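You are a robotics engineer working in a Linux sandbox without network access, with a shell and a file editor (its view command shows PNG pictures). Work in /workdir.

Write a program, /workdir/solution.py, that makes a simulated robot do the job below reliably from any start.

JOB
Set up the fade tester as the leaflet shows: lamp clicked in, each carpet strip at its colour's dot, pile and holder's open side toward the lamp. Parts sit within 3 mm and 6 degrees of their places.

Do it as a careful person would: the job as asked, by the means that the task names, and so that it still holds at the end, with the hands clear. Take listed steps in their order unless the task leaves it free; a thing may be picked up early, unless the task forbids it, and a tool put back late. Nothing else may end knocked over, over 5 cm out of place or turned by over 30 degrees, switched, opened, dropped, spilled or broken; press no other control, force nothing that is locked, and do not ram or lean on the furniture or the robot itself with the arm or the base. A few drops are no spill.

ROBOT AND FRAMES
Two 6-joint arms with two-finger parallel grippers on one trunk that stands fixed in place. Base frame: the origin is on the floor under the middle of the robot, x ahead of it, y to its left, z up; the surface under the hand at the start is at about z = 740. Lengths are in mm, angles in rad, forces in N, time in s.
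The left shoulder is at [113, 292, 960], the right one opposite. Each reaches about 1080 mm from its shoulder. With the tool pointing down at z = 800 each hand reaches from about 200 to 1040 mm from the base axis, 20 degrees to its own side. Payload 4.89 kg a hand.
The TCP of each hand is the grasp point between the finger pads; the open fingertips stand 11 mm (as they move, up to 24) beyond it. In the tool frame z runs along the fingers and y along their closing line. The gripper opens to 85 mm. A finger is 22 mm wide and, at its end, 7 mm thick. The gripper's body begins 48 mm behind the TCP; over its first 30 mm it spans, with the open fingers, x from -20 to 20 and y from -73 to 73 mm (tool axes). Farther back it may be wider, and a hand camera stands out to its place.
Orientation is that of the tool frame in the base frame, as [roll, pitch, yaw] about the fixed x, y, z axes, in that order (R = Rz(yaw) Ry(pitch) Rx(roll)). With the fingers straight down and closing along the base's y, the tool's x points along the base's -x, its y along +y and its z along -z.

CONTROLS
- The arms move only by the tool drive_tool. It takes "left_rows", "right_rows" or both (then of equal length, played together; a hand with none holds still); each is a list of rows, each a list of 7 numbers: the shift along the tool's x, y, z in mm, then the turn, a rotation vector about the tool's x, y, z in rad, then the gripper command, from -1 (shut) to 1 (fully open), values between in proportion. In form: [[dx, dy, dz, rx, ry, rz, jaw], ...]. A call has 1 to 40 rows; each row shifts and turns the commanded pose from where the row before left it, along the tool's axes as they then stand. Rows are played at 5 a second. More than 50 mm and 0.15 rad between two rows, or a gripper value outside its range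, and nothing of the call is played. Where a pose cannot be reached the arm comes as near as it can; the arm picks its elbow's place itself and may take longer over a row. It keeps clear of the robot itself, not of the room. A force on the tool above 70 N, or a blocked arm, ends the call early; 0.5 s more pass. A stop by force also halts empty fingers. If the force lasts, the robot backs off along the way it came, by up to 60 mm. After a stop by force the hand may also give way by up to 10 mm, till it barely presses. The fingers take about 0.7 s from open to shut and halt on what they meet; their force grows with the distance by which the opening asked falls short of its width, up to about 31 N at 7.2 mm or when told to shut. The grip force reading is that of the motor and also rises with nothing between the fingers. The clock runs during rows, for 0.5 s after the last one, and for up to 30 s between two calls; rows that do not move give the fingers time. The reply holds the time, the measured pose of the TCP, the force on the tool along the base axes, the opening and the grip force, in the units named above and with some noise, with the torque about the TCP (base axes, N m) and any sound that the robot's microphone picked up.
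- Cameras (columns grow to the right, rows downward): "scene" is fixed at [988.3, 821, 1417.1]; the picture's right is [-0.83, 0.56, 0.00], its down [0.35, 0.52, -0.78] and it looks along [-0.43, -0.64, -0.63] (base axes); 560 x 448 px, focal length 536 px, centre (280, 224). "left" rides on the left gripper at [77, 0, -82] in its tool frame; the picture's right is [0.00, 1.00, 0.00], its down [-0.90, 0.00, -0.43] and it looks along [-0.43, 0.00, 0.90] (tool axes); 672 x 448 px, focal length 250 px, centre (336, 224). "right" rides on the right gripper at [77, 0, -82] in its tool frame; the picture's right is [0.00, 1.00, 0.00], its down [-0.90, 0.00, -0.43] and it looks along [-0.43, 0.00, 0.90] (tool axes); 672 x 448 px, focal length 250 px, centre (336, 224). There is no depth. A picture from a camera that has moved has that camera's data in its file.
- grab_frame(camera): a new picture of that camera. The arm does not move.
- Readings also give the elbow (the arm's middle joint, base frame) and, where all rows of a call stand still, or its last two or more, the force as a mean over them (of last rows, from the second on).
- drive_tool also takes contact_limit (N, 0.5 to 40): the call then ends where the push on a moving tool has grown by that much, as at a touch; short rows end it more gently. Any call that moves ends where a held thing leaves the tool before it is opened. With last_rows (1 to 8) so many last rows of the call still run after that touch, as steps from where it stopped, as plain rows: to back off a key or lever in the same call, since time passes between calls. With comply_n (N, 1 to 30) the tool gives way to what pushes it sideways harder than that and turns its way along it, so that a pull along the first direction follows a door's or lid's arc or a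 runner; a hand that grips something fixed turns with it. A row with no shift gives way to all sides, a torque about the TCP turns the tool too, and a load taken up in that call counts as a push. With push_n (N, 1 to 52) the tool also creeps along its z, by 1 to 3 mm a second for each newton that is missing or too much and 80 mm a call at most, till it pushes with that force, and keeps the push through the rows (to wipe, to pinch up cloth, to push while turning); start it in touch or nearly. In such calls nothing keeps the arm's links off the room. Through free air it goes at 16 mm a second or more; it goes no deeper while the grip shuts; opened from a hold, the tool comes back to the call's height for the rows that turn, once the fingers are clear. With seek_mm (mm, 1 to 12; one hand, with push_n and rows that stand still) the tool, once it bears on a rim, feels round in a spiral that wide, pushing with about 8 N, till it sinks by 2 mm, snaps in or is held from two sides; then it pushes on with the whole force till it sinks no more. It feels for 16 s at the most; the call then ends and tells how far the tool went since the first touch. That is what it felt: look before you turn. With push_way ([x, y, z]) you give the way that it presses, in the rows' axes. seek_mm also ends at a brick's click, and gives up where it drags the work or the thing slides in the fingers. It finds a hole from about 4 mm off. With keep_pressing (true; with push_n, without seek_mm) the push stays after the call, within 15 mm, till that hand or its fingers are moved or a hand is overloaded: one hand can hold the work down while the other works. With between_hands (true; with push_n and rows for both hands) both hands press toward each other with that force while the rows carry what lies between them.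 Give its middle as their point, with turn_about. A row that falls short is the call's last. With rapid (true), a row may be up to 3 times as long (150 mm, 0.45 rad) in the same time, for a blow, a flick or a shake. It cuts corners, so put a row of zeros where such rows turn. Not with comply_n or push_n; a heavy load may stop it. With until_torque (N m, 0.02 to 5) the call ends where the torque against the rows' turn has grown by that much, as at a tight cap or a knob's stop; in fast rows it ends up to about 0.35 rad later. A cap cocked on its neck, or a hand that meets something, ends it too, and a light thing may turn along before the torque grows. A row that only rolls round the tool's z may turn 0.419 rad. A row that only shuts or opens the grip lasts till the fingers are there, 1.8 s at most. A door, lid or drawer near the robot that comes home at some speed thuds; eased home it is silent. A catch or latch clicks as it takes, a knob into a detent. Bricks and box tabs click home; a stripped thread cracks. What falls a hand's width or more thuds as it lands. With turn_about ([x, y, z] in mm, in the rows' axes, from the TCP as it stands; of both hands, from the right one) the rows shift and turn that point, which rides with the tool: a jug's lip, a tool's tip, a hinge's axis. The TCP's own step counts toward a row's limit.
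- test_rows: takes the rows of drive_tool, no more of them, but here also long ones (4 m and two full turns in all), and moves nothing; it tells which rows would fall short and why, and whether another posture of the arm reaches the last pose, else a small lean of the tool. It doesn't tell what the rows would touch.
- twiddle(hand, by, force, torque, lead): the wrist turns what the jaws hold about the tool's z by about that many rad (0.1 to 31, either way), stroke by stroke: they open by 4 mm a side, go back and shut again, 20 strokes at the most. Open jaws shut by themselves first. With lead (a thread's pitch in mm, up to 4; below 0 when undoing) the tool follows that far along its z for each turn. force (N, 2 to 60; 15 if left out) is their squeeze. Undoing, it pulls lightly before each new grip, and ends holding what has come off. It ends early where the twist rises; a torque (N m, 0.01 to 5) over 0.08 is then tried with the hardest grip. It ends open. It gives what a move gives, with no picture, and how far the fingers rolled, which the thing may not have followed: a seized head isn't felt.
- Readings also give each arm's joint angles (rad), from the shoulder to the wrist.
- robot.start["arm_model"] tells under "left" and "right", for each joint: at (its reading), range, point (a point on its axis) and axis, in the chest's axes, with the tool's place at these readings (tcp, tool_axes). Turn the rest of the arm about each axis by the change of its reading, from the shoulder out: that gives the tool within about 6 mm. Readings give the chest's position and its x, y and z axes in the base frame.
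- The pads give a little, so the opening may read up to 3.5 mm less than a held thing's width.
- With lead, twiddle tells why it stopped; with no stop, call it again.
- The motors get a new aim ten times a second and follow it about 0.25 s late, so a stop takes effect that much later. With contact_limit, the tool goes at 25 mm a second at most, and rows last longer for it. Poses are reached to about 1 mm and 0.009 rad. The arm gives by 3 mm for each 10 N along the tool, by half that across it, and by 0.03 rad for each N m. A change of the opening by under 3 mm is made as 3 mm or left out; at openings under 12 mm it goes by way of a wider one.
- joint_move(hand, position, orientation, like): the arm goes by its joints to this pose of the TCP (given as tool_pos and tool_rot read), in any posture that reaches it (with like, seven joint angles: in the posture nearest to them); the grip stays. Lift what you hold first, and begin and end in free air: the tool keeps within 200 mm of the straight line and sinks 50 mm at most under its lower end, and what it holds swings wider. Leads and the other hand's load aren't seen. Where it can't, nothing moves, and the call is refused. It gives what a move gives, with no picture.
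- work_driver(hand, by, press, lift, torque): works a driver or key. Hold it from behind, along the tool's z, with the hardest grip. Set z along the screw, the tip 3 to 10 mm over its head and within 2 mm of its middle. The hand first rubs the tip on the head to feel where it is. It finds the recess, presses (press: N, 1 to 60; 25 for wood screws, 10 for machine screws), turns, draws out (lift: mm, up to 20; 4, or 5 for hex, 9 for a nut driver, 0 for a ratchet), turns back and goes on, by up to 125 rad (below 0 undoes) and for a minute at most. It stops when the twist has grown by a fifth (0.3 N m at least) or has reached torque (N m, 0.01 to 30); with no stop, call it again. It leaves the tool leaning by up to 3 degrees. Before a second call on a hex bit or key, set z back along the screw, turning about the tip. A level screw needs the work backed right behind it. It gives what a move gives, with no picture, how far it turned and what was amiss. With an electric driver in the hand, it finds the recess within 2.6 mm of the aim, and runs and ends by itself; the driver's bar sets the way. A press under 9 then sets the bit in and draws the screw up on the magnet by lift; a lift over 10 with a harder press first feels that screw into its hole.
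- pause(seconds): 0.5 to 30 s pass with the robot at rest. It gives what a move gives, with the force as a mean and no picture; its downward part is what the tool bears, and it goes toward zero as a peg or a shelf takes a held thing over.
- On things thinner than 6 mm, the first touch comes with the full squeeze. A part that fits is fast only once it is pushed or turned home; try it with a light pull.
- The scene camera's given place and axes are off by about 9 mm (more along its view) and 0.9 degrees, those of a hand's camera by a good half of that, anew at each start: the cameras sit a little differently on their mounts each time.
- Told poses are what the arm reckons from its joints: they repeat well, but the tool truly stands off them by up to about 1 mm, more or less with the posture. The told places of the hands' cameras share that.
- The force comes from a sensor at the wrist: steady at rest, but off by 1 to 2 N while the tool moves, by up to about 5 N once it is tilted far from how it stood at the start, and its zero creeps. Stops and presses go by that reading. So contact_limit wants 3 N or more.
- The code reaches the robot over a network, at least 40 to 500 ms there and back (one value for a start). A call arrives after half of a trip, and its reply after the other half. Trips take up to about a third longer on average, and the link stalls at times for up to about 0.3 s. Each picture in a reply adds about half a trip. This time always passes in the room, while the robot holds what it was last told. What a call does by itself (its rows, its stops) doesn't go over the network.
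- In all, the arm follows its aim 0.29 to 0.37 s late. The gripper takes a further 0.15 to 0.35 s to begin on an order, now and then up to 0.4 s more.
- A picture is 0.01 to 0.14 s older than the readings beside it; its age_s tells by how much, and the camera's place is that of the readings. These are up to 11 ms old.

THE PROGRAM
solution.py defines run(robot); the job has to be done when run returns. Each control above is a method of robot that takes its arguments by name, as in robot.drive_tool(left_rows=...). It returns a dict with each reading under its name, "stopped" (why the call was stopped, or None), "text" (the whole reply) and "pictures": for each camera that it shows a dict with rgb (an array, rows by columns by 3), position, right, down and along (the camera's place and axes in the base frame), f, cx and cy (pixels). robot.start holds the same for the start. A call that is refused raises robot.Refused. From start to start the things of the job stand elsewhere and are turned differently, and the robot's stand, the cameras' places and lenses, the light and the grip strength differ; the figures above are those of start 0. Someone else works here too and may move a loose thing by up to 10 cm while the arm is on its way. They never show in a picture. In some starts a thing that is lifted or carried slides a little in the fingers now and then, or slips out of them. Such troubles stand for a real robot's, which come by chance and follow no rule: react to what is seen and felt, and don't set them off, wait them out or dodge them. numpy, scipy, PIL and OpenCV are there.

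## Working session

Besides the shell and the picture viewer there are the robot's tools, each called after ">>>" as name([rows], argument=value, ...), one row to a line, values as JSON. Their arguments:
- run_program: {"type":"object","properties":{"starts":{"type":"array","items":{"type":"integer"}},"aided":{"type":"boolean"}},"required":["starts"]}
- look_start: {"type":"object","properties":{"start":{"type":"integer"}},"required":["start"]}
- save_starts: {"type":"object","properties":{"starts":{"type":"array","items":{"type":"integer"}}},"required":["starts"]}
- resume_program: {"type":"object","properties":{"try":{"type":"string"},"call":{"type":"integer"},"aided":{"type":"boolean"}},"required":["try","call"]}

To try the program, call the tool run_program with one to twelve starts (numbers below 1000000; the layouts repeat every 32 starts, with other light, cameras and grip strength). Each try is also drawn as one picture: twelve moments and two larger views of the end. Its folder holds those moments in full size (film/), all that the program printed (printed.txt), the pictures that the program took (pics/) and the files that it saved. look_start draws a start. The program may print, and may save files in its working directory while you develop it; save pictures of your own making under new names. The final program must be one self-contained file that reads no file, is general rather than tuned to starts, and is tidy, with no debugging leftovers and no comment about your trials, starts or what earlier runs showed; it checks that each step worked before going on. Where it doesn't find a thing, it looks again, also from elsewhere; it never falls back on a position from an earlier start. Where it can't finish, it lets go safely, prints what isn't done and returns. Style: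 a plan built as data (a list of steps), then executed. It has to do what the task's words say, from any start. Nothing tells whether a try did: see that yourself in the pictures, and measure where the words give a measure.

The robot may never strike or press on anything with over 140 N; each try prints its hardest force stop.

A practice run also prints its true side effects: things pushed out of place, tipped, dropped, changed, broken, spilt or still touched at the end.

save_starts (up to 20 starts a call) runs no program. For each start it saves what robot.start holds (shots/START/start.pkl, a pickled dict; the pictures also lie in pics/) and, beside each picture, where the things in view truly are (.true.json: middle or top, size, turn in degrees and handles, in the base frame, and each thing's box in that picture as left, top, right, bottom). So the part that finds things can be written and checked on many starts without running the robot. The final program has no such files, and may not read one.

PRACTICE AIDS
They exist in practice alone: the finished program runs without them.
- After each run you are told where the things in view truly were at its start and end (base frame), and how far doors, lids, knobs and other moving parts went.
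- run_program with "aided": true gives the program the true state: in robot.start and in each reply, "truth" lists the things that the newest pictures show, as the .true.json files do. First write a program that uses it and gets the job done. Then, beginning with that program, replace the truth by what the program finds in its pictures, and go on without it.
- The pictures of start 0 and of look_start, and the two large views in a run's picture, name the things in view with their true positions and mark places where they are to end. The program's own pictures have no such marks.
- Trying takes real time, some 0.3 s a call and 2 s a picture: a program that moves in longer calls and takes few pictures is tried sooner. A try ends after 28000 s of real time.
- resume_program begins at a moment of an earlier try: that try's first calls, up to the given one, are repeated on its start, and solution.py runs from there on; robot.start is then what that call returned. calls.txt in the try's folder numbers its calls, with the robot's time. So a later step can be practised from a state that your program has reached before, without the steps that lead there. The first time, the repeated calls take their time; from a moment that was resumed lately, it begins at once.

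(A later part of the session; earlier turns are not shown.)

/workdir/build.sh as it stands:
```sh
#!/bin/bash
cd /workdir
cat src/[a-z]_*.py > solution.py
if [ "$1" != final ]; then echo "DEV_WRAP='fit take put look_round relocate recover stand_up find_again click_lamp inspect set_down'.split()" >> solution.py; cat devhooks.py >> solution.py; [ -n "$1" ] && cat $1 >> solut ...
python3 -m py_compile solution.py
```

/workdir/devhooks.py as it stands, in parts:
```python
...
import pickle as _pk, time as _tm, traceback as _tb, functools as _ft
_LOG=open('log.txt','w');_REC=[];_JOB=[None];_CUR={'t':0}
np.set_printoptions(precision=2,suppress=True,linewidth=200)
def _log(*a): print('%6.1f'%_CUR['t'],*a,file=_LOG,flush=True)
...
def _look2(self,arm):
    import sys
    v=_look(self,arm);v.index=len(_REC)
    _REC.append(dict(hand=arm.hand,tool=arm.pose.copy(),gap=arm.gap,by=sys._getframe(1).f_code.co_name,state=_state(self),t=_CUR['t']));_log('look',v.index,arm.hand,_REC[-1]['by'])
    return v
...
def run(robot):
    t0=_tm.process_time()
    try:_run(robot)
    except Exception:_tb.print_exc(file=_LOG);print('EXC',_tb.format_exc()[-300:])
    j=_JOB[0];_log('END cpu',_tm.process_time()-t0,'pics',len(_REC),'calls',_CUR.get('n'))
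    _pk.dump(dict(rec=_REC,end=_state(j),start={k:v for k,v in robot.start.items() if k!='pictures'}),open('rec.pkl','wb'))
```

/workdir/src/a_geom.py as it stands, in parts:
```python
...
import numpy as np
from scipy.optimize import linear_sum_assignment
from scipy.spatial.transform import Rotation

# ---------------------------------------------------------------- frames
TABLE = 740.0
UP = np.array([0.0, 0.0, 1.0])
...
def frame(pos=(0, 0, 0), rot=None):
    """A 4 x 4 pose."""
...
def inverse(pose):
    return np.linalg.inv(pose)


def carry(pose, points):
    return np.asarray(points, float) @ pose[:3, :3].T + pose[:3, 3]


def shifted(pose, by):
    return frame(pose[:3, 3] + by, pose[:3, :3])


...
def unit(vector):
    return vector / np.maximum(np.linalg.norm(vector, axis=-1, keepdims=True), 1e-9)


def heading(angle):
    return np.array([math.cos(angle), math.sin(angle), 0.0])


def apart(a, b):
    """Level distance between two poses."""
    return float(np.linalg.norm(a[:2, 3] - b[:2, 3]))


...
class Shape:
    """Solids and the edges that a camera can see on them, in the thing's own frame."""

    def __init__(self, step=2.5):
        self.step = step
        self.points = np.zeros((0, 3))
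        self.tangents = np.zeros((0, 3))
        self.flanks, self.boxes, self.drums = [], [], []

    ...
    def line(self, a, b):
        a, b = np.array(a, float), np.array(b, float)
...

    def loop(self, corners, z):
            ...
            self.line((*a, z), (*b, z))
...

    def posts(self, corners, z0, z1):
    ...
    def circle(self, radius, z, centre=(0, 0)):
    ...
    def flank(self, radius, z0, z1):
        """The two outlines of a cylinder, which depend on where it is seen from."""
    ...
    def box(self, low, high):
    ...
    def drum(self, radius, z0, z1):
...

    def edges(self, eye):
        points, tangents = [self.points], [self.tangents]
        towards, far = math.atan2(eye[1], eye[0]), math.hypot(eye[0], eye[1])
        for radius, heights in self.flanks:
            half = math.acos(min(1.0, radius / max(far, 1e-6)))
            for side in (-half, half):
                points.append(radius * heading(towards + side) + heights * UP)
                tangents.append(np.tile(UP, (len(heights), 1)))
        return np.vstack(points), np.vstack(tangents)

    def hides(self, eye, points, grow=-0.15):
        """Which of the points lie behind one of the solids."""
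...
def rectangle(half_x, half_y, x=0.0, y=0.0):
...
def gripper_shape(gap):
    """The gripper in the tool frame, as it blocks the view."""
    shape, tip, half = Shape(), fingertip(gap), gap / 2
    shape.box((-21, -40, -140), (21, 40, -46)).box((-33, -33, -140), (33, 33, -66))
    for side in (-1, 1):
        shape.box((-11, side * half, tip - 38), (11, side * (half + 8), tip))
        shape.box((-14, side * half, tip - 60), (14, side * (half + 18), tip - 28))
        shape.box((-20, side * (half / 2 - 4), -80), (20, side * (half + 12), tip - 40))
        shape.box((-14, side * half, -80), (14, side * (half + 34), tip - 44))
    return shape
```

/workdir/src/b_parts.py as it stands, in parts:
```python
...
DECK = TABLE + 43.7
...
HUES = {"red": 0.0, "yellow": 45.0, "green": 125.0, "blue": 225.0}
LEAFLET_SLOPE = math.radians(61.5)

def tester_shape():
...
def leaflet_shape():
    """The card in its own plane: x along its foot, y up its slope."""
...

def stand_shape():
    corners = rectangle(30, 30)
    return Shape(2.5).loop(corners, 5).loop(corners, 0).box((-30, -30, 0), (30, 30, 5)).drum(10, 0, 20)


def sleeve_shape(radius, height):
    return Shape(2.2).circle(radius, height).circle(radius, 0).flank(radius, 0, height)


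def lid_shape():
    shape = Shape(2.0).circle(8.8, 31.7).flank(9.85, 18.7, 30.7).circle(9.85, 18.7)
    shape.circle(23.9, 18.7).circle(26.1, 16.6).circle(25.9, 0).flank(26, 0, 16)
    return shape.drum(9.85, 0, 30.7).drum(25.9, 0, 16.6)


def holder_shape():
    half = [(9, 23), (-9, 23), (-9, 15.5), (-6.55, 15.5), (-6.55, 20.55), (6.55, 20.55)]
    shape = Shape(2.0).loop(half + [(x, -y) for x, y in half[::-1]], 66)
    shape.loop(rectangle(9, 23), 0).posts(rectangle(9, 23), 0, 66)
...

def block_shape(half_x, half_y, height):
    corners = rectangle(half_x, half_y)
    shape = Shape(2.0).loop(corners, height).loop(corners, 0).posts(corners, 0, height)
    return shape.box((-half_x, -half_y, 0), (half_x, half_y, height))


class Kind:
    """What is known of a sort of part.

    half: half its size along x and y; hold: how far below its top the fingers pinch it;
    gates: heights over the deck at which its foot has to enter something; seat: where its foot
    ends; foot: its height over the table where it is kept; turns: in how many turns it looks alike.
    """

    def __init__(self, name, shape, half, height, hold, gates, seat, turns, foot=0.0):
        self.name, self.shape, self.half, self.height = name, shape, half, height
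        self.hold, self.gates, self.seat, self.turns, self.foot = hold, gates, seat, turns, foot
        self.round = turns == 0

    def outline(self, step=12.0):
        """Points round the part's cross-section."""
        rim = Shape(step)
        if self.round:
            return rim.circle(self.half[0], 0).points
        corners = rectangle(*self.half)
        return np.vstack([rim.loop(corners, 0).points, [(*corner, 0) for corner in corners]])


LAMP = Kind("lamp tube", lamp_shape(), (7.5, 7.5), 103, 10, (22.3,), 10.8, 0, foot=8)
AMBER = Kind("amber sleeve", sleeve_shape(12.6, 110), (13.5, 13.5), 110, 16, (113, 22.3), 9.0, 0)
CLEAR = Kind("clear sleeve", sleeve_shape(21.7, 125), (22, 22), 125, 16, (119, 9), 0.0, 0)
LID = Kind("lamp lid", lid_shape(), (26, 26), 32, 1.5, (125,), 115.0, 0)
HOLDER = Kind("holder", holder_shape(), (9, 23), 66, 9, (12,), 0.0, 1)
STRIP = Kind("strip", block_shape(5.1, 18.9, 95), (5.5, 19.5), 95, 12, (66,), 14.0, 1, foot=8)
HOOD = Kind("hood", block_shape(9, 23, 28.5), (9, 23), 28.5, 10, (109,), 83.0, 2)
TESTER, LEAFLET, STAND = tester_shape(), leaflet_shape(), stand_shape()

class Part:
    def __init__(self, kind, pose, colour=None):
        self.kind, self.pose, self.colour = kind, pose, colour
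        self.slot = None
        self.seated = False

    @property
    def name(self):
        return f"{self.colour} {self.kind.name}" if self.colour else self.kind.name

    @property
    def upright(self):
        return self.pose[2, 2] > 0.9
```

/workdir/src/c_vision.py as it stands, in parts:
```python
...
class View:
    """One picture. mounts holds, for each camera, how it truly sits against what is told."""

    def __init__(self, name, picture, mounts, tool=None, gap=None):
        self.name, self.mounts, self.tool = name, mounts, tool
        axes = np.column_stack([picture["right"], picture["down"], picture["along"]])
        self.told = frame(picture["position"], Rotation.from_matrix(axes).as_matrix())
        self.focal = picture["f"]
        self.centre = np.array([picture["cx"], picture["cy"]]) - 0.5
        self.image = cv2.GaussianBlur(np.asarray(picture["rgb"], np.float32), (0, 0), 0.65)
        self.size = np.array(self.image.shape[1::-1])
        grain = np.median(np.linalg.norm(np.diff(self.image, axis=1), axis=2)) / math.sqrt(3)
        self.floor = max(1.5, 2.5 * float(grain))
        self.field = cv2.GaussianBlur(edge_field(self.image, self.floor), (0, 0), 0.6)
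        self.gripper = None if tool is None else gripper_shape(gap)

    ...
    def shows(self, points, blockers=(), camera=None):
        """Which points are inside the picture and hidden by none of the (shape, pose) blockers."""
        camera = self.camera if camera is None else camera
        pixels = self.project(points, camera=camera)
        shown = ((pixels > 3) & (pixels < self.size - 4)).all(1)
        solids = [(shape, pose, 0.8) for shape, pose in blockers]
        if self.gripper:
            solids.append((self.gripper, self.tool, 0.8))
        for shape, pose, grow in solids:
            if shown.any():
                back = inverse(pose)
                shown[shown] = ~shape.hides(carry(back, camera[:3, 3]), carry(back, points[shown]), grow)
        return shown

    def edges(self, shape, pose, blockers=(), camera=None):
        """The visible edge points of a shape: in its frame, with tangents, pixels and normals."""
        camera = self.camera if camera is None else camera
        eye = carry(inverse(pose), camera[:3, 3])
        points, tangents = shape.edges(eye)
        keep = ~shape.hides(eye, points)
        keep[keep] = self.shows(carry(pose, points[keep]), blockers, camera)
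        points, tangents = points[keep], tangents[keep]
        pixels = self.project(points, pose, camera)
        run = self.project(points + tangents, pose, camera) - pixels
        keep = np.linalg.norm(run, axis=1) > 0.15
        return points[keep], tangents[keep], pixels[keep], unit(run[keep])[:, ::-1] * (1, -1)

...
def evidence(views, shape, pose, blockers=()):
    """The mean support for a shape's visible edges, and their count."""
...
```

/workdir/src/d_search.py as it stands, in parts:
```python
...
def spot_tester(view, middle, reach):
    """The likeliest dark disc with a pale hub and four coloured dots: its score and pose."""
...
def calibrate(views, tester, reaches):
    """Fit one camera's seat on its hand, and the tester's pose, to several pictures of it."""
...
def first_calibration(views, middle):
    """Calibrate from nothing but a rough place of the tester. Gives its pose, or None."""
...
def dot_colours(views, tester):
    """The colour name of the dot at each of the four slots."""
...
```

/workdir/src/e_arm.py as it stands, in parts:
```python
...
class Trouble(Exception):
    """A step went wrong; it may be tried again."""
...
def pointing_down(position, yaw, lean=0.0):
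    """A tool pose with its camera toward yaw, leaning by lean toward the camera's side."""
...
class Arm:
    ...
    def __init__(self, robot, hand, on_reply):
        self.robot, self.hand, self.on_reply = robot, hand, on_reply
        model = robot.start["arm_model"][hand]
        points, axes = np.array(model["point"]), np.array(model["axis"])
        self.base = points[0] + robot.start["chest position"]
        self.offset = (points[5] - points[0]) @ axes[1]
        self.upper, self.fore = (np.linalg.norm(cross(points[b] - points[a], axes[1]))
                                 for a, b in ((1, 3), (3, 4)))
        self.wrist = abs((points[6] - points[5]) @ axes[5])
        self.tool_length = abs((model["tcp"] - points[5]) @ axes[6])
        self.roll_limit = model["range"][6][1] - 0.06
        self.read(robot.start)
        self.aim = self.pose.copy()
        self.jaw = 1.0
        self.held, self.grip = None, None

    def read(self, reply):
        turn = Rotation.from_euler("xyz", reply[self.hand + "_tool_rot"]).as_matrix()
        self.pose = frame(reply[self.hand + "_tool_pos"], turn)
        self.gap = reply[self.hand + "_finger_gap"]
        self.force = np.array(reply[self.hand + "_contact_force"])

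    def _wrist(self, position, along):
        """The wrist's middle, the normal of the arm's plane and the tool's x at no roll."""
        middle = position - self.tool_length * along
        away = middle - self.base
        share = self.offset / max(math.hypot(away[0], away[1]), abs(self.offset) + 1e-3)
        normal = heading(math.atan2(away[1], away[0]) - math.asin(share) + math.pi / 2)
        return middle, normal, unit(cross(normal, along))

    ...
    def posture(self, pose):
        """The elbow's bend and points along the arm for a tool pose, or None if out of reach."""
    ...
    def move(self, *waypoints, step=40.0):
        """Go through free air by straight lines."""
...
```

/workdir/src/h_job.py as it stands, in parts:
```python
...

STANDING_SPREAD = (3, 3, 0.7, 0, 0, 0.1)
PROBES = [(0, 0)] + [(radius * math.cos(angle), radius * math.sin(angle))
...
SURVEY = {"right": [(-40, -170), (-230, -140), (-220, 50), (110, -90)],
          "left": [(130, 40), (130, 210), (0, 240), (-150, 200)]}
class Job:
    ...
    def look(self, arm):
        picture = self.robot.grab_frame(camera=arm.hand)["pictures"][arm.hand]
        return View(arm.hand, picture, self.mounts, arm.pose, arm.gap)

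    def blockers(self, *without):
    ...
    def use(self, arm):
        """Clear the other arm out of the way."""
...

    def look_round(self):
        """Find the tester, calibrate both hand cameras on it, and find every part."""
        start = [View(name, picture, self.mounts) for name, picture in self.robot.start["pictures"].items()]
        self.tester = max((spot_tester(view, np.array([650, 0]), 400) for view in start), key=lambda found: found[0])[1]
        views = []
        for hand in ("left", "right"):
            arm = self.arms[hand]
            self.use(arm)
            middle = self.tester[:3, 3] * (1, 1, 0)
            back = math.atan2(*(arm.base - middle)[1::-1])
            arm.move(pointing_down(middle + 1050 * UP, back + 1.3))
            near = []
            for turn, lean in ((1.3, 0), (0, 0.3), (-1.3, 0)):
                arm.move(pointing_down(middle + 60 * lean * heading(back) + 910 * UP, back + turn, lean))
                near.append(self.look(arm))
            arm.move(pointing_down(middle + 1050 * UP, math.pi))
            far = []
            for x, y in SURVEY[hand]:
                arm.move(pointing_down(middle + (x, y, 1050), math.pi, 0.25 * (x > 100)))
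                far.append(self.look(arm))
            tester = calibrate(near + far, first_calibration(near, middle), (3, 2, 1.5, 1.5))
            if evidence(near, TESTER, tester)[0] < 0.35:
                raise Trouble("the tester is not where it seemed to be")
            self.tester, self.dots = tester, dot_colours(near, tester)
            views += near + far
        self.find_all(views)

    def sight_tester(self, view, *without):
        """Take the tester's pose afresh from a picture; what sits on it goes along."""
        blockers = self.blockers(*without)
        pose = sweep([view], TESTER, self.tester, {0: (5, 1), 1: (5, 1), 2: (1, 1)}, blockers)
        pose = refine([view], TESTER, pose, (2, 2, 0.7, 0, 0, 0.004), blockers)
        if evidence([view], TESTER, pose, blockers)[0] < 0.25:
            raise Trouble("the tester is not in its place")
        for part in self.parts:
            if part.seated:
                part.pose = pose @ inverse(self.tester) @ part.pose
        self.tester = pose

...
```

View /workdir/view/ov.png

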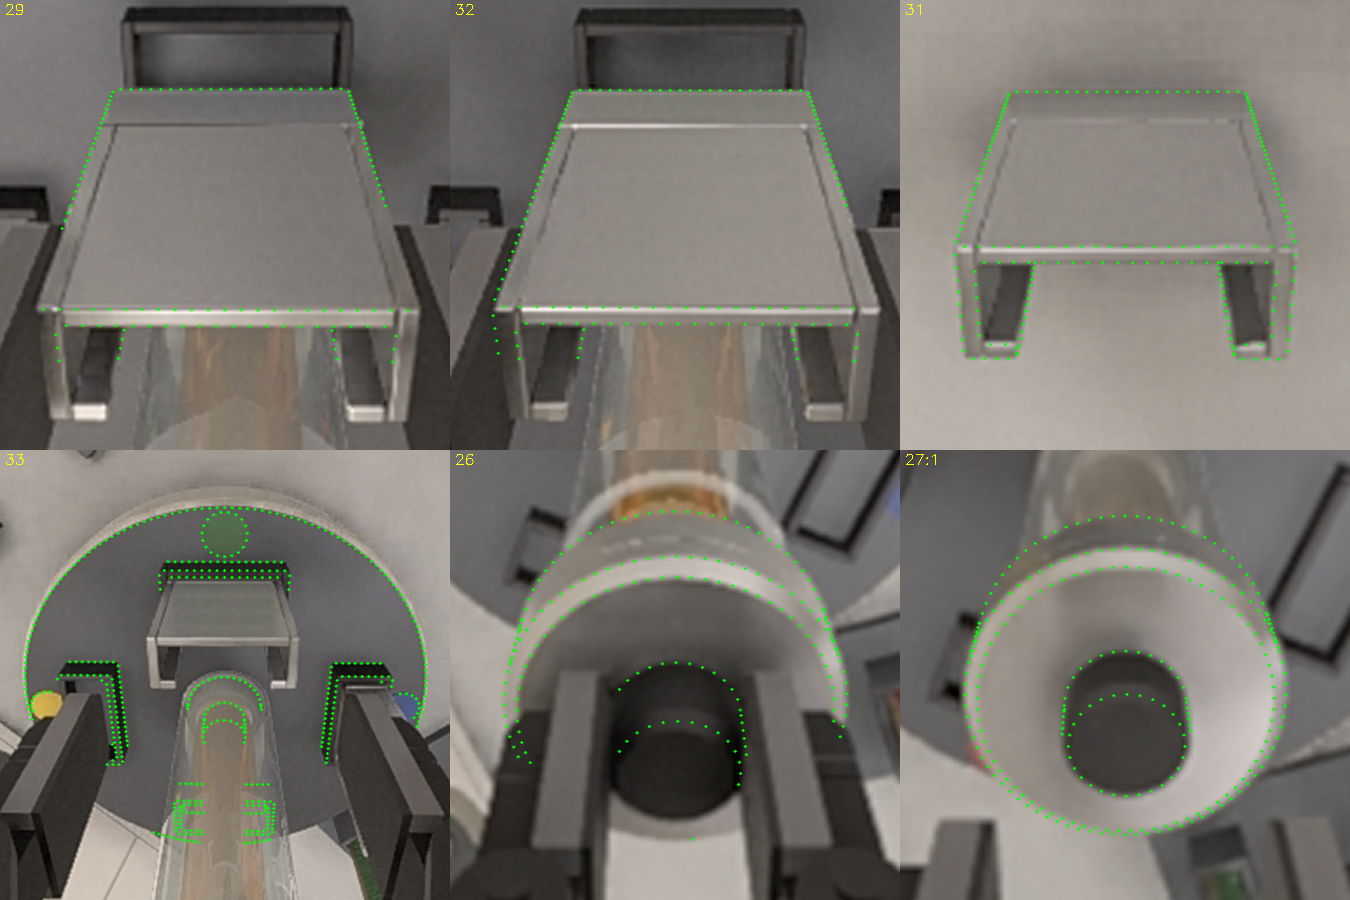

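```bash
cd /workdir && python3 - <<'E'
p='src/a_geom.py';s=open(p).read()
s=s.replace('''    def __init__(self, step=2.5):
        self.step = step
''','''    def __init__(self, step=2.5, sheer=False):
        self.step, self.sheer = step, sheer
''')
s=s.replace('''    def edges(self, eye):
        points, tangents = [self.points], [self.tangents]''','''    def edges(self, eye):
        """The points and tangents of the edges that the shape itself does not hide from an eye."""
        points, tangents = [self.points], [self.tangents]''')
s=s.replace('''        return np.vstack(points), np.vstack(tangents)

    def hides(self, eye, points, grow=-0.15):''','''        points, tangents = np.vstack(points), np.vstack(tangents)
        keep = self.sheer | ~self.hides(eye, points, -0.15)
        return points[keep], tangents[keep]

    def hides(self, eye, points, grow):''')
s=s.replace('''        shape.box((-20, side * (half / 2 - 4), -80), (20, side * (half + 12), tip - 40))
''','''        shape.box((-20, side * (half / 2 - 4), -80), (20, side * (half + 12), -42))
        shape.box((-20, side * (0.8 * half + 5), -42), (20, side * (half + 12), tip - 40))
''')
s=s.replace('''from scipy.optimize import linear_sum_assignment
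''','''from scipy.optimize import linear_sum_assignment
from scipy.spatial import Delaunay
''')
open(p,'w').write(s)

p='src/c_vision.py';s=open(p).read()
s=s.replace('''        eye = carry(inverse(pose), camera[:3, 3])
        points, tangents = shape.edges(eye)
        keep = ~shape.hides(eye, points)
        keep[keep] = self.shows(carry(pose, points[keep]), blockers, camera)
''','''        points, tangents = shape.edges(carry(inverse(pose), camera[:3, 3]))
        keep = self.shows(carry(pose, points), blockers, camera)
''')
s=s.replace('''        solids = [(shape, pose, 0.8) for shape, pose in blockers]
        if self.gripper:
            solids.append((self.gripper, self.tool, 0.8))
        for shape, pose, grow in solids:
            if shown.any():
                back = inverse(pose)
                shown[shown] = ~shape.hides(carry(back, camera[:3, 3]), carry(back, points[shown]), grow)
        return shown
''','''        for shape, pose in self.gripper + list(blockers):
            if shown.any():
                back = inverse(pose)
                shown[shown] = ~shape.hides(carry(back, camera[:3, 3]), carry(back, points[shown]), 0.8)
        return shown
''')
s=s.replace("self.gripper = None if tool is None else gripper_shape(gap)","self.gripper = [] if tool is None else [(gripper_shape(gap), tool)]")
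s=s.replace('''    def __init__(self, name, picture, mounts, tool=None, gap=None):
        self.name, self.mounts, self.tool = name, mounts, tool''','''    def __init__(self, name, picture, mounts, tool=None, gap=None):
        self.name, self.mounts = name, mounts''')
open(p,'w').write(s)

p='src/b_parts.py';s=open(p).read()
old=s[s.index('def stand_shape'):s.index('def lid_shape')]
s=s.replace(old,'''def stand_shape():
    shape = Shape(2.5).loop(rectangle(30, 30), 8).loop(rectangle(30, 30), 0).circle(10, 20)
    return shape.box((-30, -30, 0), (30, 30, 8)).drum(10, 0, 20)


def rack_shape():
    shape = Shape(3).loop(rectangle(110, 37), 8).loop(rectangle(110, 37), 0).box((-110, -37, 0), (110, 37, 8))
    for x in RACK_PLACES:
        shape.loop(rectangle(9.45, 23.45, x), 29.2).box((x - 9.45, -23.45, 0), (x + 9.45, 23.45, 29.2))
    return shape


def sleeve_shape(outer, inner, height):
    shape = Shape(2.2, sheer=True).circle(outer, height).circle(inner, height).circle(outer, 0)
    return shape.flank(outer, 0, height).drum(outer, 0, height)


''')
old=s[s.index('def block_shape'):s.index('class Kind')]
s=s.replace(old,'''def strip_shape():
    backing, pile = rectangle(1.45, 19.45, 4.05), [(2.6, -18.3), (-4.45, -18.3), (-4.45, 18.3), (2.6, 18.3)]
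    shape = Shape(2.0).loop(backing, 95).loop(backing, 0).posts(backing, 0, 95).posts(pile[1:3], 0.8, 94.2)
    for a, b in zip(pile, pile[1:]):
        shape.line((*a, 94.2), (*b, 94.2)).line((*a, 0.8), (*b, 0.8))
    return shape.box((2.6, -19.45, 0), (5.5, 19.45, 95)).box((-4.45, -18.3, 0.8), (2.6, 18.3, 94.2))


def hood_shape():
    corners = rectangle(8.85, 22.85)
    shape = Shape(2.0).loop(corners, 28.7).loop(corners, 0).posts(corners, 0, 28.7).loop(rectangle(6.5, 20.5), 0)
    return shape.box((-8.85, -22.85, 0), (8.85, 22.85, 28.7))


''')
s=s.replace("sleeve_shape(12.6, 110)","sleeve_shape(13.4, 10.5, 110)").replace("sleeve_shape(21.7, 125)","sleeve_shape(22, 19.2, 125)")
s=s.replace("block_shape(5.1, 18.9, 95)","strip_shape()").replace("block_shape(9, 23, 28.5)","hood_shape()")
s=s.replace("TESTER, LEAFLET, STAND = tester_shape(), leaflet_shape(), stand_shape()","TESTER, LEAFLET, STAND, RACK = tester_shape(), leaflet_shape(), stand_shape(), rack_shape()")
s=s.replace("LEAFLET_SLOPE =","RACK_PLACES = (-87, -29, 29, 87)\nLEAFLET_SLOPE =")
open(p,'w').write(s)

p='src/h_job.py';s=open(p).read()
old=s[s.index('    def look_round'):s.index('    def sight_tester')]
s=s.replace(old,'''    def look_from_above(self, arm, place, yaw=math.pi, lean=0.0):
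        """A picture from as near to a place as the arm can reach, before the table is known."""
        pose = pointing_down(place, yaw, lean)
        while arm.posture(pose) is None and apart(pose, frame(arm.base)) > 500:
            pose = shifted(pose, 20 * unit((arm.base - place) * (1, 1, 0)))
        arm.move(pose, step=48)
        return self.look(arm)

    def calibrate_on_tester(self, arm):
        """Find the tester with a hand's camera and calibrate on it. Gives its pose and the pictures."""
        side = math.copysign(1, arm.base[1])
        for place in (self.tester[:2, 3], (650, 100 * side), (480, -100 * side), (780, 300 * side)):
            place = np.array([*place, OVERHEAD])
            above = self.look_from_above(arm, place, math.atan2(*(arm.base - place)[1::-1]) + 1.3)
            score, rough = spot_tester(above, place, 300)
            if score < 0.4:
                continue
            middle = rough[:3, 3] * (1, 1, 0)
            back = math.atan2(*(arm.base - middle)[1::-1])
            if apart(rough, arm.aim) > 20:
                arm.move(shifted(arm.aim, (middle - arm.aim[:3, 3]) * (1, 1, 0)))
            near = [self.look_from_above(arm, middle + 60 * lean * heading(back) + (DECK + 126) * UP, back + turn, lean)
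                    for turn, lean in ((1.3, 0), (0, 0.3), (-1.3, 0))]
            arm.move(shifted(arm.aim, (OVERHEAD - arm.aim[2, 3]) * UP), step=48)
            tester = first_calibration(near, middle)
            if tester is None or evidence(near, TESTER, tester)[0] < 0.35:
                continue
            views = near + [above] + [self.look_from_above(arm, middle + (x, y, OVERHEAD), lean=0.25 * (x > 100))
                                      for x, y in SURVEY[arm.hand]]
            return calibrate(views, tester, (3, 2, 1.5, 1.5)), views
        raise Trouble("the tester cannot be found")

    def look_round(self):
        """Find the tester, calibrate both hand cameras on it, and find every part."""
        start = [View(name, picture, self.mounts) for name, picture in self.robot.start["pictures"].items()]
        self.tester = max((spot_tester(view, np.array([650, 0]), 400) for view in start), key=lambda found: found[0])[1]
        views = []
        for arm in self.arms.values():
            self.use(arm)
            tester, seen = self.calibrate_on_tester(arm)
            if views:
                shift = self.tester[:3, 3] - tester[:3, 3]
                arm.correct(shift)
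                for view in seen:
                    view.correct(shift)
            else:
                self.tester, self.dots = tester, dot_colours(seen, tester)
            views += seen
        self.find_all(views)

''')
s=s.replace('''        return View(arm.hand, picture, self.mounts, arm.pose, arm.gap)
''','''        view = View(arm.hand, picture, self.mounts, arm.pose, arm.gap)
        view.correct(arm.bias)
        return view
''')
s=s.replace("STANDING_SPREAD =","OVERHEAD = TABLE + 310\nSTANDING_SPREAD =")
open(p,'w').write(s)

p='src/c_vision.py';s=open(p).read()
s=s.replace('''    @property
    def camera(self):''','''    def correct(self, shift):
        self.told = shifted(self.told, shift)

    @property
    def camera(self):''')
open(p,'w').write(s)
p='src/e_arm.py';s=open(p).read()
s=s.replace('''        self.read(robot.start)
''','''        self.bias = np.zeros(3)
        self.read(robot.start)
''')
s=s.replace('''frame(reply[self.hand + "_tool_pos"], turn)''','''frame(self.bias + reply[self.hand + "_tool_pos"], turn)''')
s=s.replace('''    def _wrist(''','''    def correct(self, shift):
        """Shift the arm's reckoning so that it agrees with the other arm's."""
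        self.bias = self.bias + shift
        self.pose, self.aim = shifted(self.pose, shift), shifted(self.aim, shift)

    def _wrist(''')
open(p,'w').write(s)
p='devhooks.py';s=open(p).read()
s=s.replace("_REC.append(dict(hand=arm.hand,","_VIEWS.append(v if len(_VIEWS)<24 else None);_REC.append(dict(told=v.told,hand=arm.hand,").replace("_REC=[];","_REC=[];_VIEWS=[];")
s=s.replace("    j=_JOB[0];_log('END","    for r,v in zip(_REC,_VIEWS):\n        if v:r['told']=v.told\n    j=_JOB[0];_log('END")
open(p,'w').write(s)
E
cat > x_survey.py <<'E'

PLAN=[]
Job.find_all=lambda self,views:None
Job.park0=Job.park
def _park(self,arm):
    if len(_REC)<16:self.park0(arm)
Job.park=_park
E
./build.sh x_survey.py
```

```text
(no output)
```

>>> run_program(starts=[1,2,7,12,14,18,22,23])

```text
start 1: the program ran to its end; ended at 64 s after 36 calls; force stops 0; side effects: none; picture: runs/010_start1/film.png
truly, at the start (base frame, mm): strip holder middle [811.0, 284.0, 773.0], turned 129.0 degrees; red fade strip middle [847.0, 106.0, 795.0], turned -134.0 degrees; black hood middle [626.0, 106.0, 754.0], turned -104.0 degrees; strip holder middle [911.0, 223.0, 773.0], turned -151.0 degrees; blue fade strip middle [764.0, 187.0, 795.0], turned -134.0 degrees; black hood middle [583.0, -291.0, 754.0], turned 100.0 degrees; strip holder middle [988.0, 65.0, 773.0], turned -133.0 degrees; green fade strip middle [888.0, 66.0, 795.0], turned -134.0 degrees; black hood middle [527.0, -248.0, 754.0], turned -90.0 degrees; strip holder middle [1081.0, 191.0, 773.0], turned 6.0 degrees; yellow fade strip middle [806.0, 147.0, 795.0], turned -134.0 degrees; black hood middle [759.0, -273.0, 754.0], turned -47.0 degrees; amber filter sleeve middle [633.0, -211.0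, 795.0], turned -121.0 degrees; clear filter sleeve middle [757.0, -384.0, 802.0], turned 46.0 degrees; lamp lid middle [451.0, -157.0, 756.0], turned 142.0 degrees; lamp tube middle [554.0, -116.0, 800.0], turned -161.0 degrees
truly, at the end (base frame, mm): strip holder middle [811.0, 284.0, 773.0], turned 129.0 degrees; red fade strip middle [847.0, 106.0, 795.0], turned -134.0 degrees; black hood middle [626.0, 106.0, 754.0], turned -104.0 degrees; strip holder middle [911.0, 223.0, 773.0], turned -151.0 degrees; blue fade strip middle [764.0, 187.0, 795.0], turned -134.0 degrees; black hood middle [583.0, -291.0, 754.0], turned 100.0 degrees; strip holder middle [988.0, 65.0, 773.0], turned -133.0 degrees; green fade strip middle [888.0, 66.0, 795.0], turned -134.0 degrees; black hood middle [527.0, -248.0, 754.0], turned -90.0 degrees; strip holder middle [1081.0, 191.0, 773.0], turned 6.0 degrees; yellow fade strip middle [806.0, 147.0, 795.0], turned -134.0 degrees; black hood middle [759.0, -273.0, 754.0], turned -47.0 degrees; amber filter sleeve middle [633.0, -211.0, 795.0], turned -121.0 degrees; clear filter sleeve middle [757.0, -384.0, 802.0], turned 46.0 degrees; lamp lid middle [451.0, -157.0, 756.0], turned 142.0 degrees; lamp tube middle [554.0, -116.0, 800.0], turned -161.0 degrees

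start 2: the program ran to its end; ended at 80 s after 36 calls; force stops 0; side effects: none; picture: runs/010_start2/film.png
truly, at the start (base frame, mm): strip holder middle [849.0, 11.0, 773.0], turned 3.0 degrees; red fade strip middle [820.0, -211.0, 795.0], turned 170.0 degrees; black hood middle [620.0, -31.0, 754.0], turned 174.0 degrees; strip holder middle [927.0, -66.0, 773.0], turned 11.0 degrees; blue fade strip middle [840.0, -97.0, 795.0], turned 170.0 degrees; black hood middle [436.0, -310.0, 754.0], turned 133.0 degrees; strip holder middle [926.0, -195.0, 773.0], turned 156.0 degrees; green fade strip middle [810.0, -268.0, 795.0], turned 170.0 degrees; black hood middle [347.0, -57.0, 754.0], turned 44.0 degrees; strip holder middle [993.0, -333.0, 773.0], turned 56.0 degrees; yellow fade strip middle [830.0, -154.0, 795.0], turned 170.0 degrees; black hood middle [370.0, -243.0, 754.0], turned -36.0 degrees; amber filter sleeve middle [462.0, -132.0, 795.0], turned -152.0 degrees; clear filter sleeve middle [334.0, -395.0, 802.0], turned 111.0 degrees; lamp lid middle [492.0, -11.0, 756.0], turned 23.0 degrees; lamp tube middle [384.0, -142.0, 800.0], turned -159.0 degrees
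truly, at the end (base frame, mm): strip holder middle [849.0, 11.0, 773.0], turned 3.0 degrees; red fade strip middle [820.0, -211.0, 795.0], turned 170.0 degrees; black hood middle [620.0, -31.0, 754.0], turned 174.0 degrees; strip holder middle [927.0, -66.0, 773.0], turned 11.0 degrees; blue fade strip middle [840.0, -97.0, 795.0], turned 170.0 degrees; black hood middle [436.0, -310.0, 754.0], turned 133.0 degrees; strip holder middle [926.0, -195.0, 773.0], turned 156.0 degrees; green fade strip middle [810.0, -268.0, 795.0], turned 170.0 degrees; black hood middle [347.0, -57.0, 754.0], turned 44.0 degrees; strip holder middle [993.0, -333.0, 773.0], turned 56.0 degrees; yellow fade strip middle [830.0, -154.0, 795.0], turned 170.0 degrees; black hood middle [370.0, -243.0, 754.0], turned -36.0 degrees; amber filter sleeve middle [462.0, -132.0, 795.0], turned -152.0 degrees; clear filter sleeve middle [334.0, -395.0, 802.0], turned 111.0 degrees; lamp lid middle [492.0, -11.0, 756.0], turned 23.0 degrees; lamp tube middle [384.0, -142.0, 800.0], turned -159.0 degrees

start 7: the program ran to its end; ended at 68 s after 36 calls; force stops 0; side effects: none; picture: runs/010_start7/film.png
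truly, at the start (base frame, mm): strip holder middle [966.0, -20.0, 773.0], turned 176.0 degrees; red fade strip middle [785.0, -279.0, 795.0], turned -179.0 degrees; black hood middle [421.0, -1.0, 754.0], turned -82.0 degrees; strip holder middle [897.0, -157.0, 773.0], turned 166.0 degrees; blue fade strip middle [783.0, -163.0, 795.0], turned -179.0 degrees; black hood middle [629.0, -52.0, 754.0], turned -178.0 degrees; strip holder middle [940.0, -109.0, 773.0], turned -17.0 degrees; green fade strip middle [785.0, -337.0, 795.0], turned -179.0 degrees; black hood middle [358.0, -158.0, 754.0], turned -162.0 degrees; strip holder middle [922.0, -280.0, 773.0], turned -32.0 degrees; yellow fade strip middle [784.0, -221.0, 795.0], turned -179.0 degrees; black hood middle [369.0, -234.0, 754.0], turned 99.0 degrees; amber filter sleeve middle [437.0, -196.0, 795.0], turned 179.0 degrees; clear filter sleeve middle [430.0, -279.0, 802.0], turned -105.0 degrees; lamp lid middle [787.0, -65.0, 756.0], turned -179.0 degrees; lamp tube middle [435.0, -78.0, 800.0], turned 170.0 degrees
truly, at the end (base frame, mm): strip holder middle [966.0, -20.0, 773.0], turned 176.0 degrees; red fade strip middle [785.0, -279.0, 795.0], turned -179.0 degrees; black hood middle [421.0, -1.0, 754.0], turned -82.0 degrees; strip holder middle [897.0, -157.0, 773.0], turned 166.0 degrees; blue fade strip middle [783.0, -163.0, 795.0], turned -179.0 degrees; black hood middle [629.0, -52.0, 754.0], turned -178.0 degrees; strip holder middle [940.0, -109.0, 773.0], turned -17.0 degrees; green fade strip middle [785.0, -337.0, 795.0], turned -179.0 degrees; black hood middle [358.0, -158.0, 754.0], turned -162.0 degrees; strip holder middle [922.0, -280.0, 773.0], turned -32.0 degrees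; yellow fade strip middle [784.0, -221.0, 795.0], turned -179.0 degrees; black hood middle [369.0, -234.0, 754.0], turned 99.0 degrees; amber filter sleeve middle [437.0, -196.0, 795.0], turned 179.0 degrees; clear filter sleeve middle [430.0, -279.0, 802.0], turned -105.0 degrees; lamp lid middle [787.0, -65.0, 756.0], turned -179.0 degrees; lamp tube middle [435.0, -78.0, 800.0], turned 170.0 degrees

start 12: the program ran to its end; ended at 70 s after 36 calls; force stops 0; side effects: none; picture: runs/010_start12/film.png
truly, at the start (base frame, mm): strip holder middle [782.0, 286.0, 773.0], turned -35.0 degrees; red fade strip middle [774.0, 179.0, 795.0], turned -138.0 degrees; black hood middle [507.0, 87.0, 754.0], turned -105.0 degrees; strip holder middle [860.0, 245.0, 773.0], turned -87.0 degrees; blue fade strip middle [696.0, 264.0, 795.0], turned -138.0 degrees; black hood middle [369.0, -72.0, 754.0], turned -92.0 degrees; strip holder middle [903.0, 131.0, 773.0], turned -131.0 degrees; green fade strip middle [814.0, 136.0, 795.0], turned -138.0 degrees; black hood middle [668.0, -191.0, 754.0], turned -118.0 degrees; strip holder middle [1040.0, -48.0, 773.0], turned -34.0 degrees; yellow fade strip middle [735.0, 221.0, 795.0], turned -138.0 degrees; black hood middle [592.0, -268.0, 754.0], turned 58.0 degrees; amber filter sleeve middle [628.0, -117.0, 795.0], turned -158.0 degrees; clear filter sleeve middle [487.0, -113.0, 802.0], turned -89.0 degrees; lamp lid middle [421.0, -16.0, 756.0], turned 172.0 degrees; lamp tube middle [556.0, -66.0, 800.0], turned -137.0 degrees
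truly, at the end (base frame, mm): strip holder middle [782.0, 286.0, 773.0], turned -35.0 degrees; red fade strip middle [774.0, 179.0, 795.0], turned -138.0 degrees; black hood middle [507.0, 87.0, 754.0], turned -105.0 degrees; strip holder middle [860.0, 245.0, 773.0], turned -87.0 degrees; blue fade strip middle [696.0, 264.0, 795.0], turned -138.0 degrees; black hood middle [369.0, -72.0, 754.0], turned -92.0 degrees; strip holder middle [903.0, 131.0, 773.0], turned -131.0 degrees; green fade strip middle [814.0, 136.0, 795.0], turned -138.0 degrees; black hood middle [668.0, -191.0, 754.0], turned -118.0 degrees; strip holder middle [1040.0, -48.0, 773.0], turned -34.0 degrees; yellow fade strip middle [735.0, 221.0, 795.0], turned -138.0 degrees; black hood middle [592.0, -268.0, 754.0], turned 58.0 degrees; amber filter sleeve middle [628.0, -117.0, 795.0], turned -158.0 degrees; clear filter sleeve middle [487.0, -113.0, 802.0], turned -89.0 degrees; lamp lid middle [421.0, -16.0, 756.0], turned 172.0 degrees; lamp tube middle [556.0, -66.0, 800.0], turned -137.0 degrees

start 14: the program ran to its end; ended at 73 s after 36 calls; force stops 0; side effects: none; picture: runs/010_start14/film.png
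truly, at the start (base frame, mm): strip holder middle [908.0, 226.0, 773.0], turned -57.0 degrees; red fade strip middle [825.0, 208.0, 795.0], turned -134.0 degrees; black hood middle [475.0, -70.0, 754.0], turned -167.0 degrees; strip holder middle [876.0, 332.0, 773.0], turned -15.0 degrees; blue fade strip middle [741.0, 288.0, 795.0], turned -134.0 degrees; black hood middle [460.0, 33.0, 754.0], turned 135.0 degrees; strip holder middle [1048.0, 215.0, 773.0], turned -124.0 degrees; green fade strip middle [867.0, 168.0, 795.0], turned -134.0 degrees; black hood middle [398.0, -43.0, 754.0], turned -52.0 degrees; strip holder middle [894.0, 75.0, 773.0], turned -61.0 degrees; yellow fade strip middle [783.0, 248.0, 795.0], turned -134.0 degrees; black hood middle [620.0, -262.0, 754.0], turned 112.0 degrees; amber filter sleeve middle [582.0, -136.0, 795.0], turned -114.0 degrees; clear filter sleeve middle [725.0, -193.0, 802.0], turned 71.0 degrees; lamp lid middle [670.0, 197.0, 756.0], turned 118.0 degrees; lamp tube middle [571.0, -25.0, 800.0], turned -116.0 degrees
truly, at the end (base frame, mm): strip holder middle [908.0, 226.0, 773.0], turned -57.0 degrees; red fade strip middle [825.0, 208.0, 795.0], turned -134.0 degrees; black hood middle [475.0, -70.0, 754.0], turned -167.0 degrees; strip holder middle [876.0, 332.0, 773.0], turned -15.0 degrees; blue fade strip middle [741.0, 288.0, 795.0], turned -134.0 degrees; black hood middle [460.0, 33.0, 754.0], turned 135.0 degrees; strip holder middle [1048.0, 215.0, 773.0], turned -124.0 degrees; green fade strip middle [867.0, 168.0, 795.0], turned -134.0 degrees; black hood middle [398.0, -43.0, 754.0], turned -52.0 degrees; strip holder middle [894.0, 75.0, 773.0], turned -61.0 degrees; yellow fade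 strip middle [783.0, 248.0, 795.0], turned -134.0 degrees; black hood middle [620.0, -262.0, 754.0], turned 112.0 degrees; amber filter sleeve middle [582.0, -136.0, 795.0], turned -114.0 degrees; clear filter sleeve middle [725.0, -193.0, 802.0], turned 71.0 degrees; lamp lid middle [670.0, 197.0, 756.0], turned 118.0 degrees; lamp tube middle [571.0, -25.0, 800.0], turned -116.0 degrees

start 18: the program ran to its end; ended at 82 s after 36 calls; force stops 0; side effects: none; picture: runs/010_start18/film.png
truly, at the start (base frame, mm): strip holder middle [734.0, 372.0, 773.0], turned 179.0 degrees; red fade strip middle [768.0, 211.0, 795.0], turned -131.0 degrees; black hood middle [387.0, 5.0, 754.0], turned -93.0 degrees; strip holder middle [815.0, 296.0, 773.0], turned -106.0 degrees; blue fade strip middle [680.0, 287.0, 795.0], turned -131.0 degrees; black hood middle [622.0, -128.0, 754.0], turned 137.0 degrees; strip holder middle [939.0, 288.0, 773.0], turned -86.0 degrees; green fade strip middle [812.0, 174.0, 795.0], turned -131.0 degrees; black hood middle [446.0, 79.0, 754.0], turned 85.0 degrees; strip holder middle [883.0, 259.0, 773.0], turned -40.0 degrees; yellow fade strip middle [724.0, 249.0, 795.0], turned -131.0 degrees; black hood middle [493.0, -180.0, 754.0], turned -63.0 degrees; amber filter sleeve middle [542.0, -132.0, 795.0], turned -157.0 degrees; clear filter sleeve middle [917.0, 83.0, 802.0], turned -106.0 degrees; lamp lid middle [520.0, 114.0, 756.0], turned 97.0 degrees; lamp tube middle [469.0, -57.0, 800.0], turned -134.0 degrees
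truly, at the end (base frame, mm): strip holder middle [734.0, 372.0, 773.0], turned 179.0 degrees; red fade strip middle [768.0, 211.0, 795.0], turned -131.0 degrees; black hood middle [387.0, 5.0, 754.0], turned -93.0 degrees; strip holder middle [815.0, 296.0, 773.0], turned -106.0 degrees; blue fade strip middle [680.0, 287.0, 795.0], turned -131.0 degrees; black hood middle [622.0, -128.0, 754.0], turned 137.0 degrees; strip holder middle [939.0, 288.0, 773.0], turned -86.0 degrees; green fade strip middle [812.0, 174.0, 795.0], turned -131.0 degrees; black hood middle [446.0, 79.0, 754.0], turned 85.0 degrees; strip holder middle [883.0, 259.0, 773.0], turned -40.0 degrees; yellow fade strip middle [724.0, 249.0, 795.0], turned -131.0 degrees; black hood middle [493.0, -180.0, 754.0], turned -63.0 degrees; amber filter sleeve middle [542.0, -132.0, 795.0], turned -157.0 degrees; clear filter sleeve middle [917.0, 83.0, 802.0], turned -106.0 degrees; lamp lid middle [520.0, 114.0, 756.0], turned 97.0 degrees; lamp tube middle [469.0, -57.0, 800.0], turned -134.0 degrees

start 22: the program ran to its end; ended at 72 s after 36 calls; force stops 0; side effects: none; picture: runs/010_start22/film.png
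truly, at the start (base frame, mm): strip holder middle [707.0, 298.0, 773.0], turned 138.0 degrees; red fade strip middle [891.0, 137.0, 795.0], turned -106.0 degrees; black hood middle [326.0, -73.0, 754.0], turned 67.0 degrees; strip holder middle [836.0, 372.0, 773.0], turned -77.0 degrees; blue fade strip middle [779.0, 168.0, 795.0], turned -106.0 degrees; black hood middle [560.0, -123.0, 754.0], turned 128.0 degrees; strip holder middle [895.0, 304.0, 773.0], turned -173.0 degrees; green fade strip middle [947.0, 121.0, 795.0], turned -106.0 degrees; black hood middle [689.0, -148.0, 754.0], turned -131.0 degrees; strip holder middle [959.0, 261.0, 773.0], turned 58.0 degrees; yellow fade strip middle [835.0, 153.0, 795.0], turned -106.0 degrees; black hood middle [448.0, 51.0, 754.0], turned 25.0 degrees; amber filter sleeve middle [518.0, -31.0, 795.0], turned -146.0 degrees; clear filter sleeve middle [607.0, -169.0, 802.0], turned -130.0 degrees; lamp lid middle [585.0, 207.0, 756.0], turned 83.0 degrees; lamp tube middle [454.0, -65.0, 800.0], turned -147.0 degrees
truly, at the end (base frame, mm): strip holder middle [707.0, 298.0, 773.0], turned 138.0 degrees; red fade strip middle [891.0, 137.0, 795.0], turned -106.0 degrees; black hood middle [326.0, -73.0, 754.0], turned 67.0 degrees; strip holder middle [836.0, 372.0, 773.0], turned -77.0 degrees; blue fade strip middle [779.0, 168.0, 795.0], turned -106.0 degrees; black hood middle [560.0, -123.0, 754.0], turned 128.0 degrees; strip holder middle [895.0, 304.0, 773.0], turned -173.0 degrees; green fade strip middle [947.0, 121.0, 795.0], turned -106.0 degrees; black hood middle [689.0, -148.0, 754.0], turned -131.0 degrees; strip holder middle [959.0, 261.0, 773.0], turned 58.0 degrees; yellow fade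 strip middle [835.0, 153.0, 795.0], turned -106.0 degrees; black hood middle [448.0, 51.0, 754.0], turned 25.0 degrees; amber filter sleeve middle [518.0, -31.0, 795.0], turned -146.0 degrees; clear filter sleeve middle [607.0, -169.0, 802.0], turned -130.0 degrees; lamp lid middle [585.0, 207.0, 756.0], turned 83.0 degrees; lamp tube middle [454.0, -65.0, 800.0], turned -147.0 degrees

start 23: the program ran to its end; ended at 50 s after 22 calls; force stops 0; side effects: none; picture: runs/010_start23/film.png
truly, at the start (base frame, mm): strip holder middle [797.0, 360.0, 773.0], turned -69.0 degrees; red fade strip middle [953.0, 153.0, 795.0], turned -136.0 degrees; black hood middle [475.0, -46.0, 754.0], turned 52.0 degrees; strip holder middle [885.0, 400.0, 773.0], turned -2.0 degrees; blue fade strip middle [872.0, 236.0, 795.0], turned -136.0 degrees; black hood middle [704.0, 218.0, 754.0], turned 158.0 degrees; strip holder middle [987.0, 264.0, 773.0], turned -125.0 degrees; green fade strip middle [994.0, 112.0, 795.0], turned -136.0 degrees; black hood middle [625.0, 20.0, 754.0], turned 102.0 degrees; strip holder middle [924.0, 302.0, 773.0], turned 7.0 degrees; yellow fade strip middle [912.0, 194.0, 795.0], turned -136.0 degrees; black hood middle [514.0, -89.0, 754.0], turned 6.0 degrees; amber filter sleeve middle [663.0, -43.0, 795.0], turned -152.0 degrees; clear filter sleeve middle [764.0, -153.0, 802.0], turned 106.0 degrees; lamp lid middle [642.0, -160.0, 756.0], turned 17.0 degrees; lamp tube middle [572.0, -29.0, 800.0], turned -136.0 degrees
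truly, at the end (base frame, mm): strip holder middle [797.0, 360.0, 773.0], turned -69.0 degrees; red fade strip middle [953.0, 153.0, 795.0], turned -136.0 degrees; black hood middle [475.0, -46.0, 754.0], turned 52.0 degrees; strip holder middle [885.0, 400.0, 773.0], turned -2.0 degrees; blue fade strip middle [872.0, 236.0, 795.0], turned -136.0 degrees; black hood middle [704.0, 218.0, 754.0], turned 158.0 degrees; strip holder middle [987.0, 264.0, 773.0], turned -125.0 degrees; green fade strip middle [994.0, 112.0, 795.0], turned -136.0 degrees; black hood middle [625.0, 20.0, 754.0], turned 102.0 degrees; strip holder middle [924.0, 302.0, 773.0], turned 7.0 degrees; yellow fade strip middle [912.0, 194.0, 795.0], turned -136.0 degrees; black hood middle [514.0, -89.0, 754.0], turned 6.0 degrees; amber filter sleeve middle [663.0, -43.0, 795.0], turned -152.0 degrees; clear filter sleeve middle [764.0, -153.0, 802.0], turned 106.0 degrees; lamp lid middle [642.0, -160.0, 756.0], turned 17.0 degrees; lamp tube middle [572.0, -29.0, 800.0], turned -136.0 degrees
EXC n calibrate_on_tester
    arm.move(shifted(arm.aim, (middle - arm.aim[:3, 3]) * (1, 1, 0)))
    ~~~~~~~~^^^^^^^^^^^^^^^^^^^^^^^^^^^^^^^^^^^^^^^^^^^^^^^^^^^^^^^^^
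  File "solution.py", line 735, in move
    raise Trouble(f"the {self.hand} arm fell short")
<run_path>.Trouble: the right arm fell short
```

```bash
cd /workdir; tail -qn1 runs/01*/log.txt; grep -l -e TROUBLE -e STOPPED runs/01*/log.txt
```

```text
  64.2 END cpu 3.276421637 pics 16 calls 20
  69.8 END cpu 3.1620004809999998 pics 16 calls 20
  72.9 END cpu 3.2775859019999998 pics 16 calls 20
  81.5 END cpu 3.2575244910000003 pics 16 calls 20
  79.0 END cpu 3.175608175 pics 16 calls 20
  71.3 END cpu 3.19549807 pics 16 calls 20
  49.4 END cpu 2.1047109809999998 pics 9 calls 13
  68.1 END cpu 3.2524395900000003 pics 16 calls 20
runs/010_start23/log.txt
```

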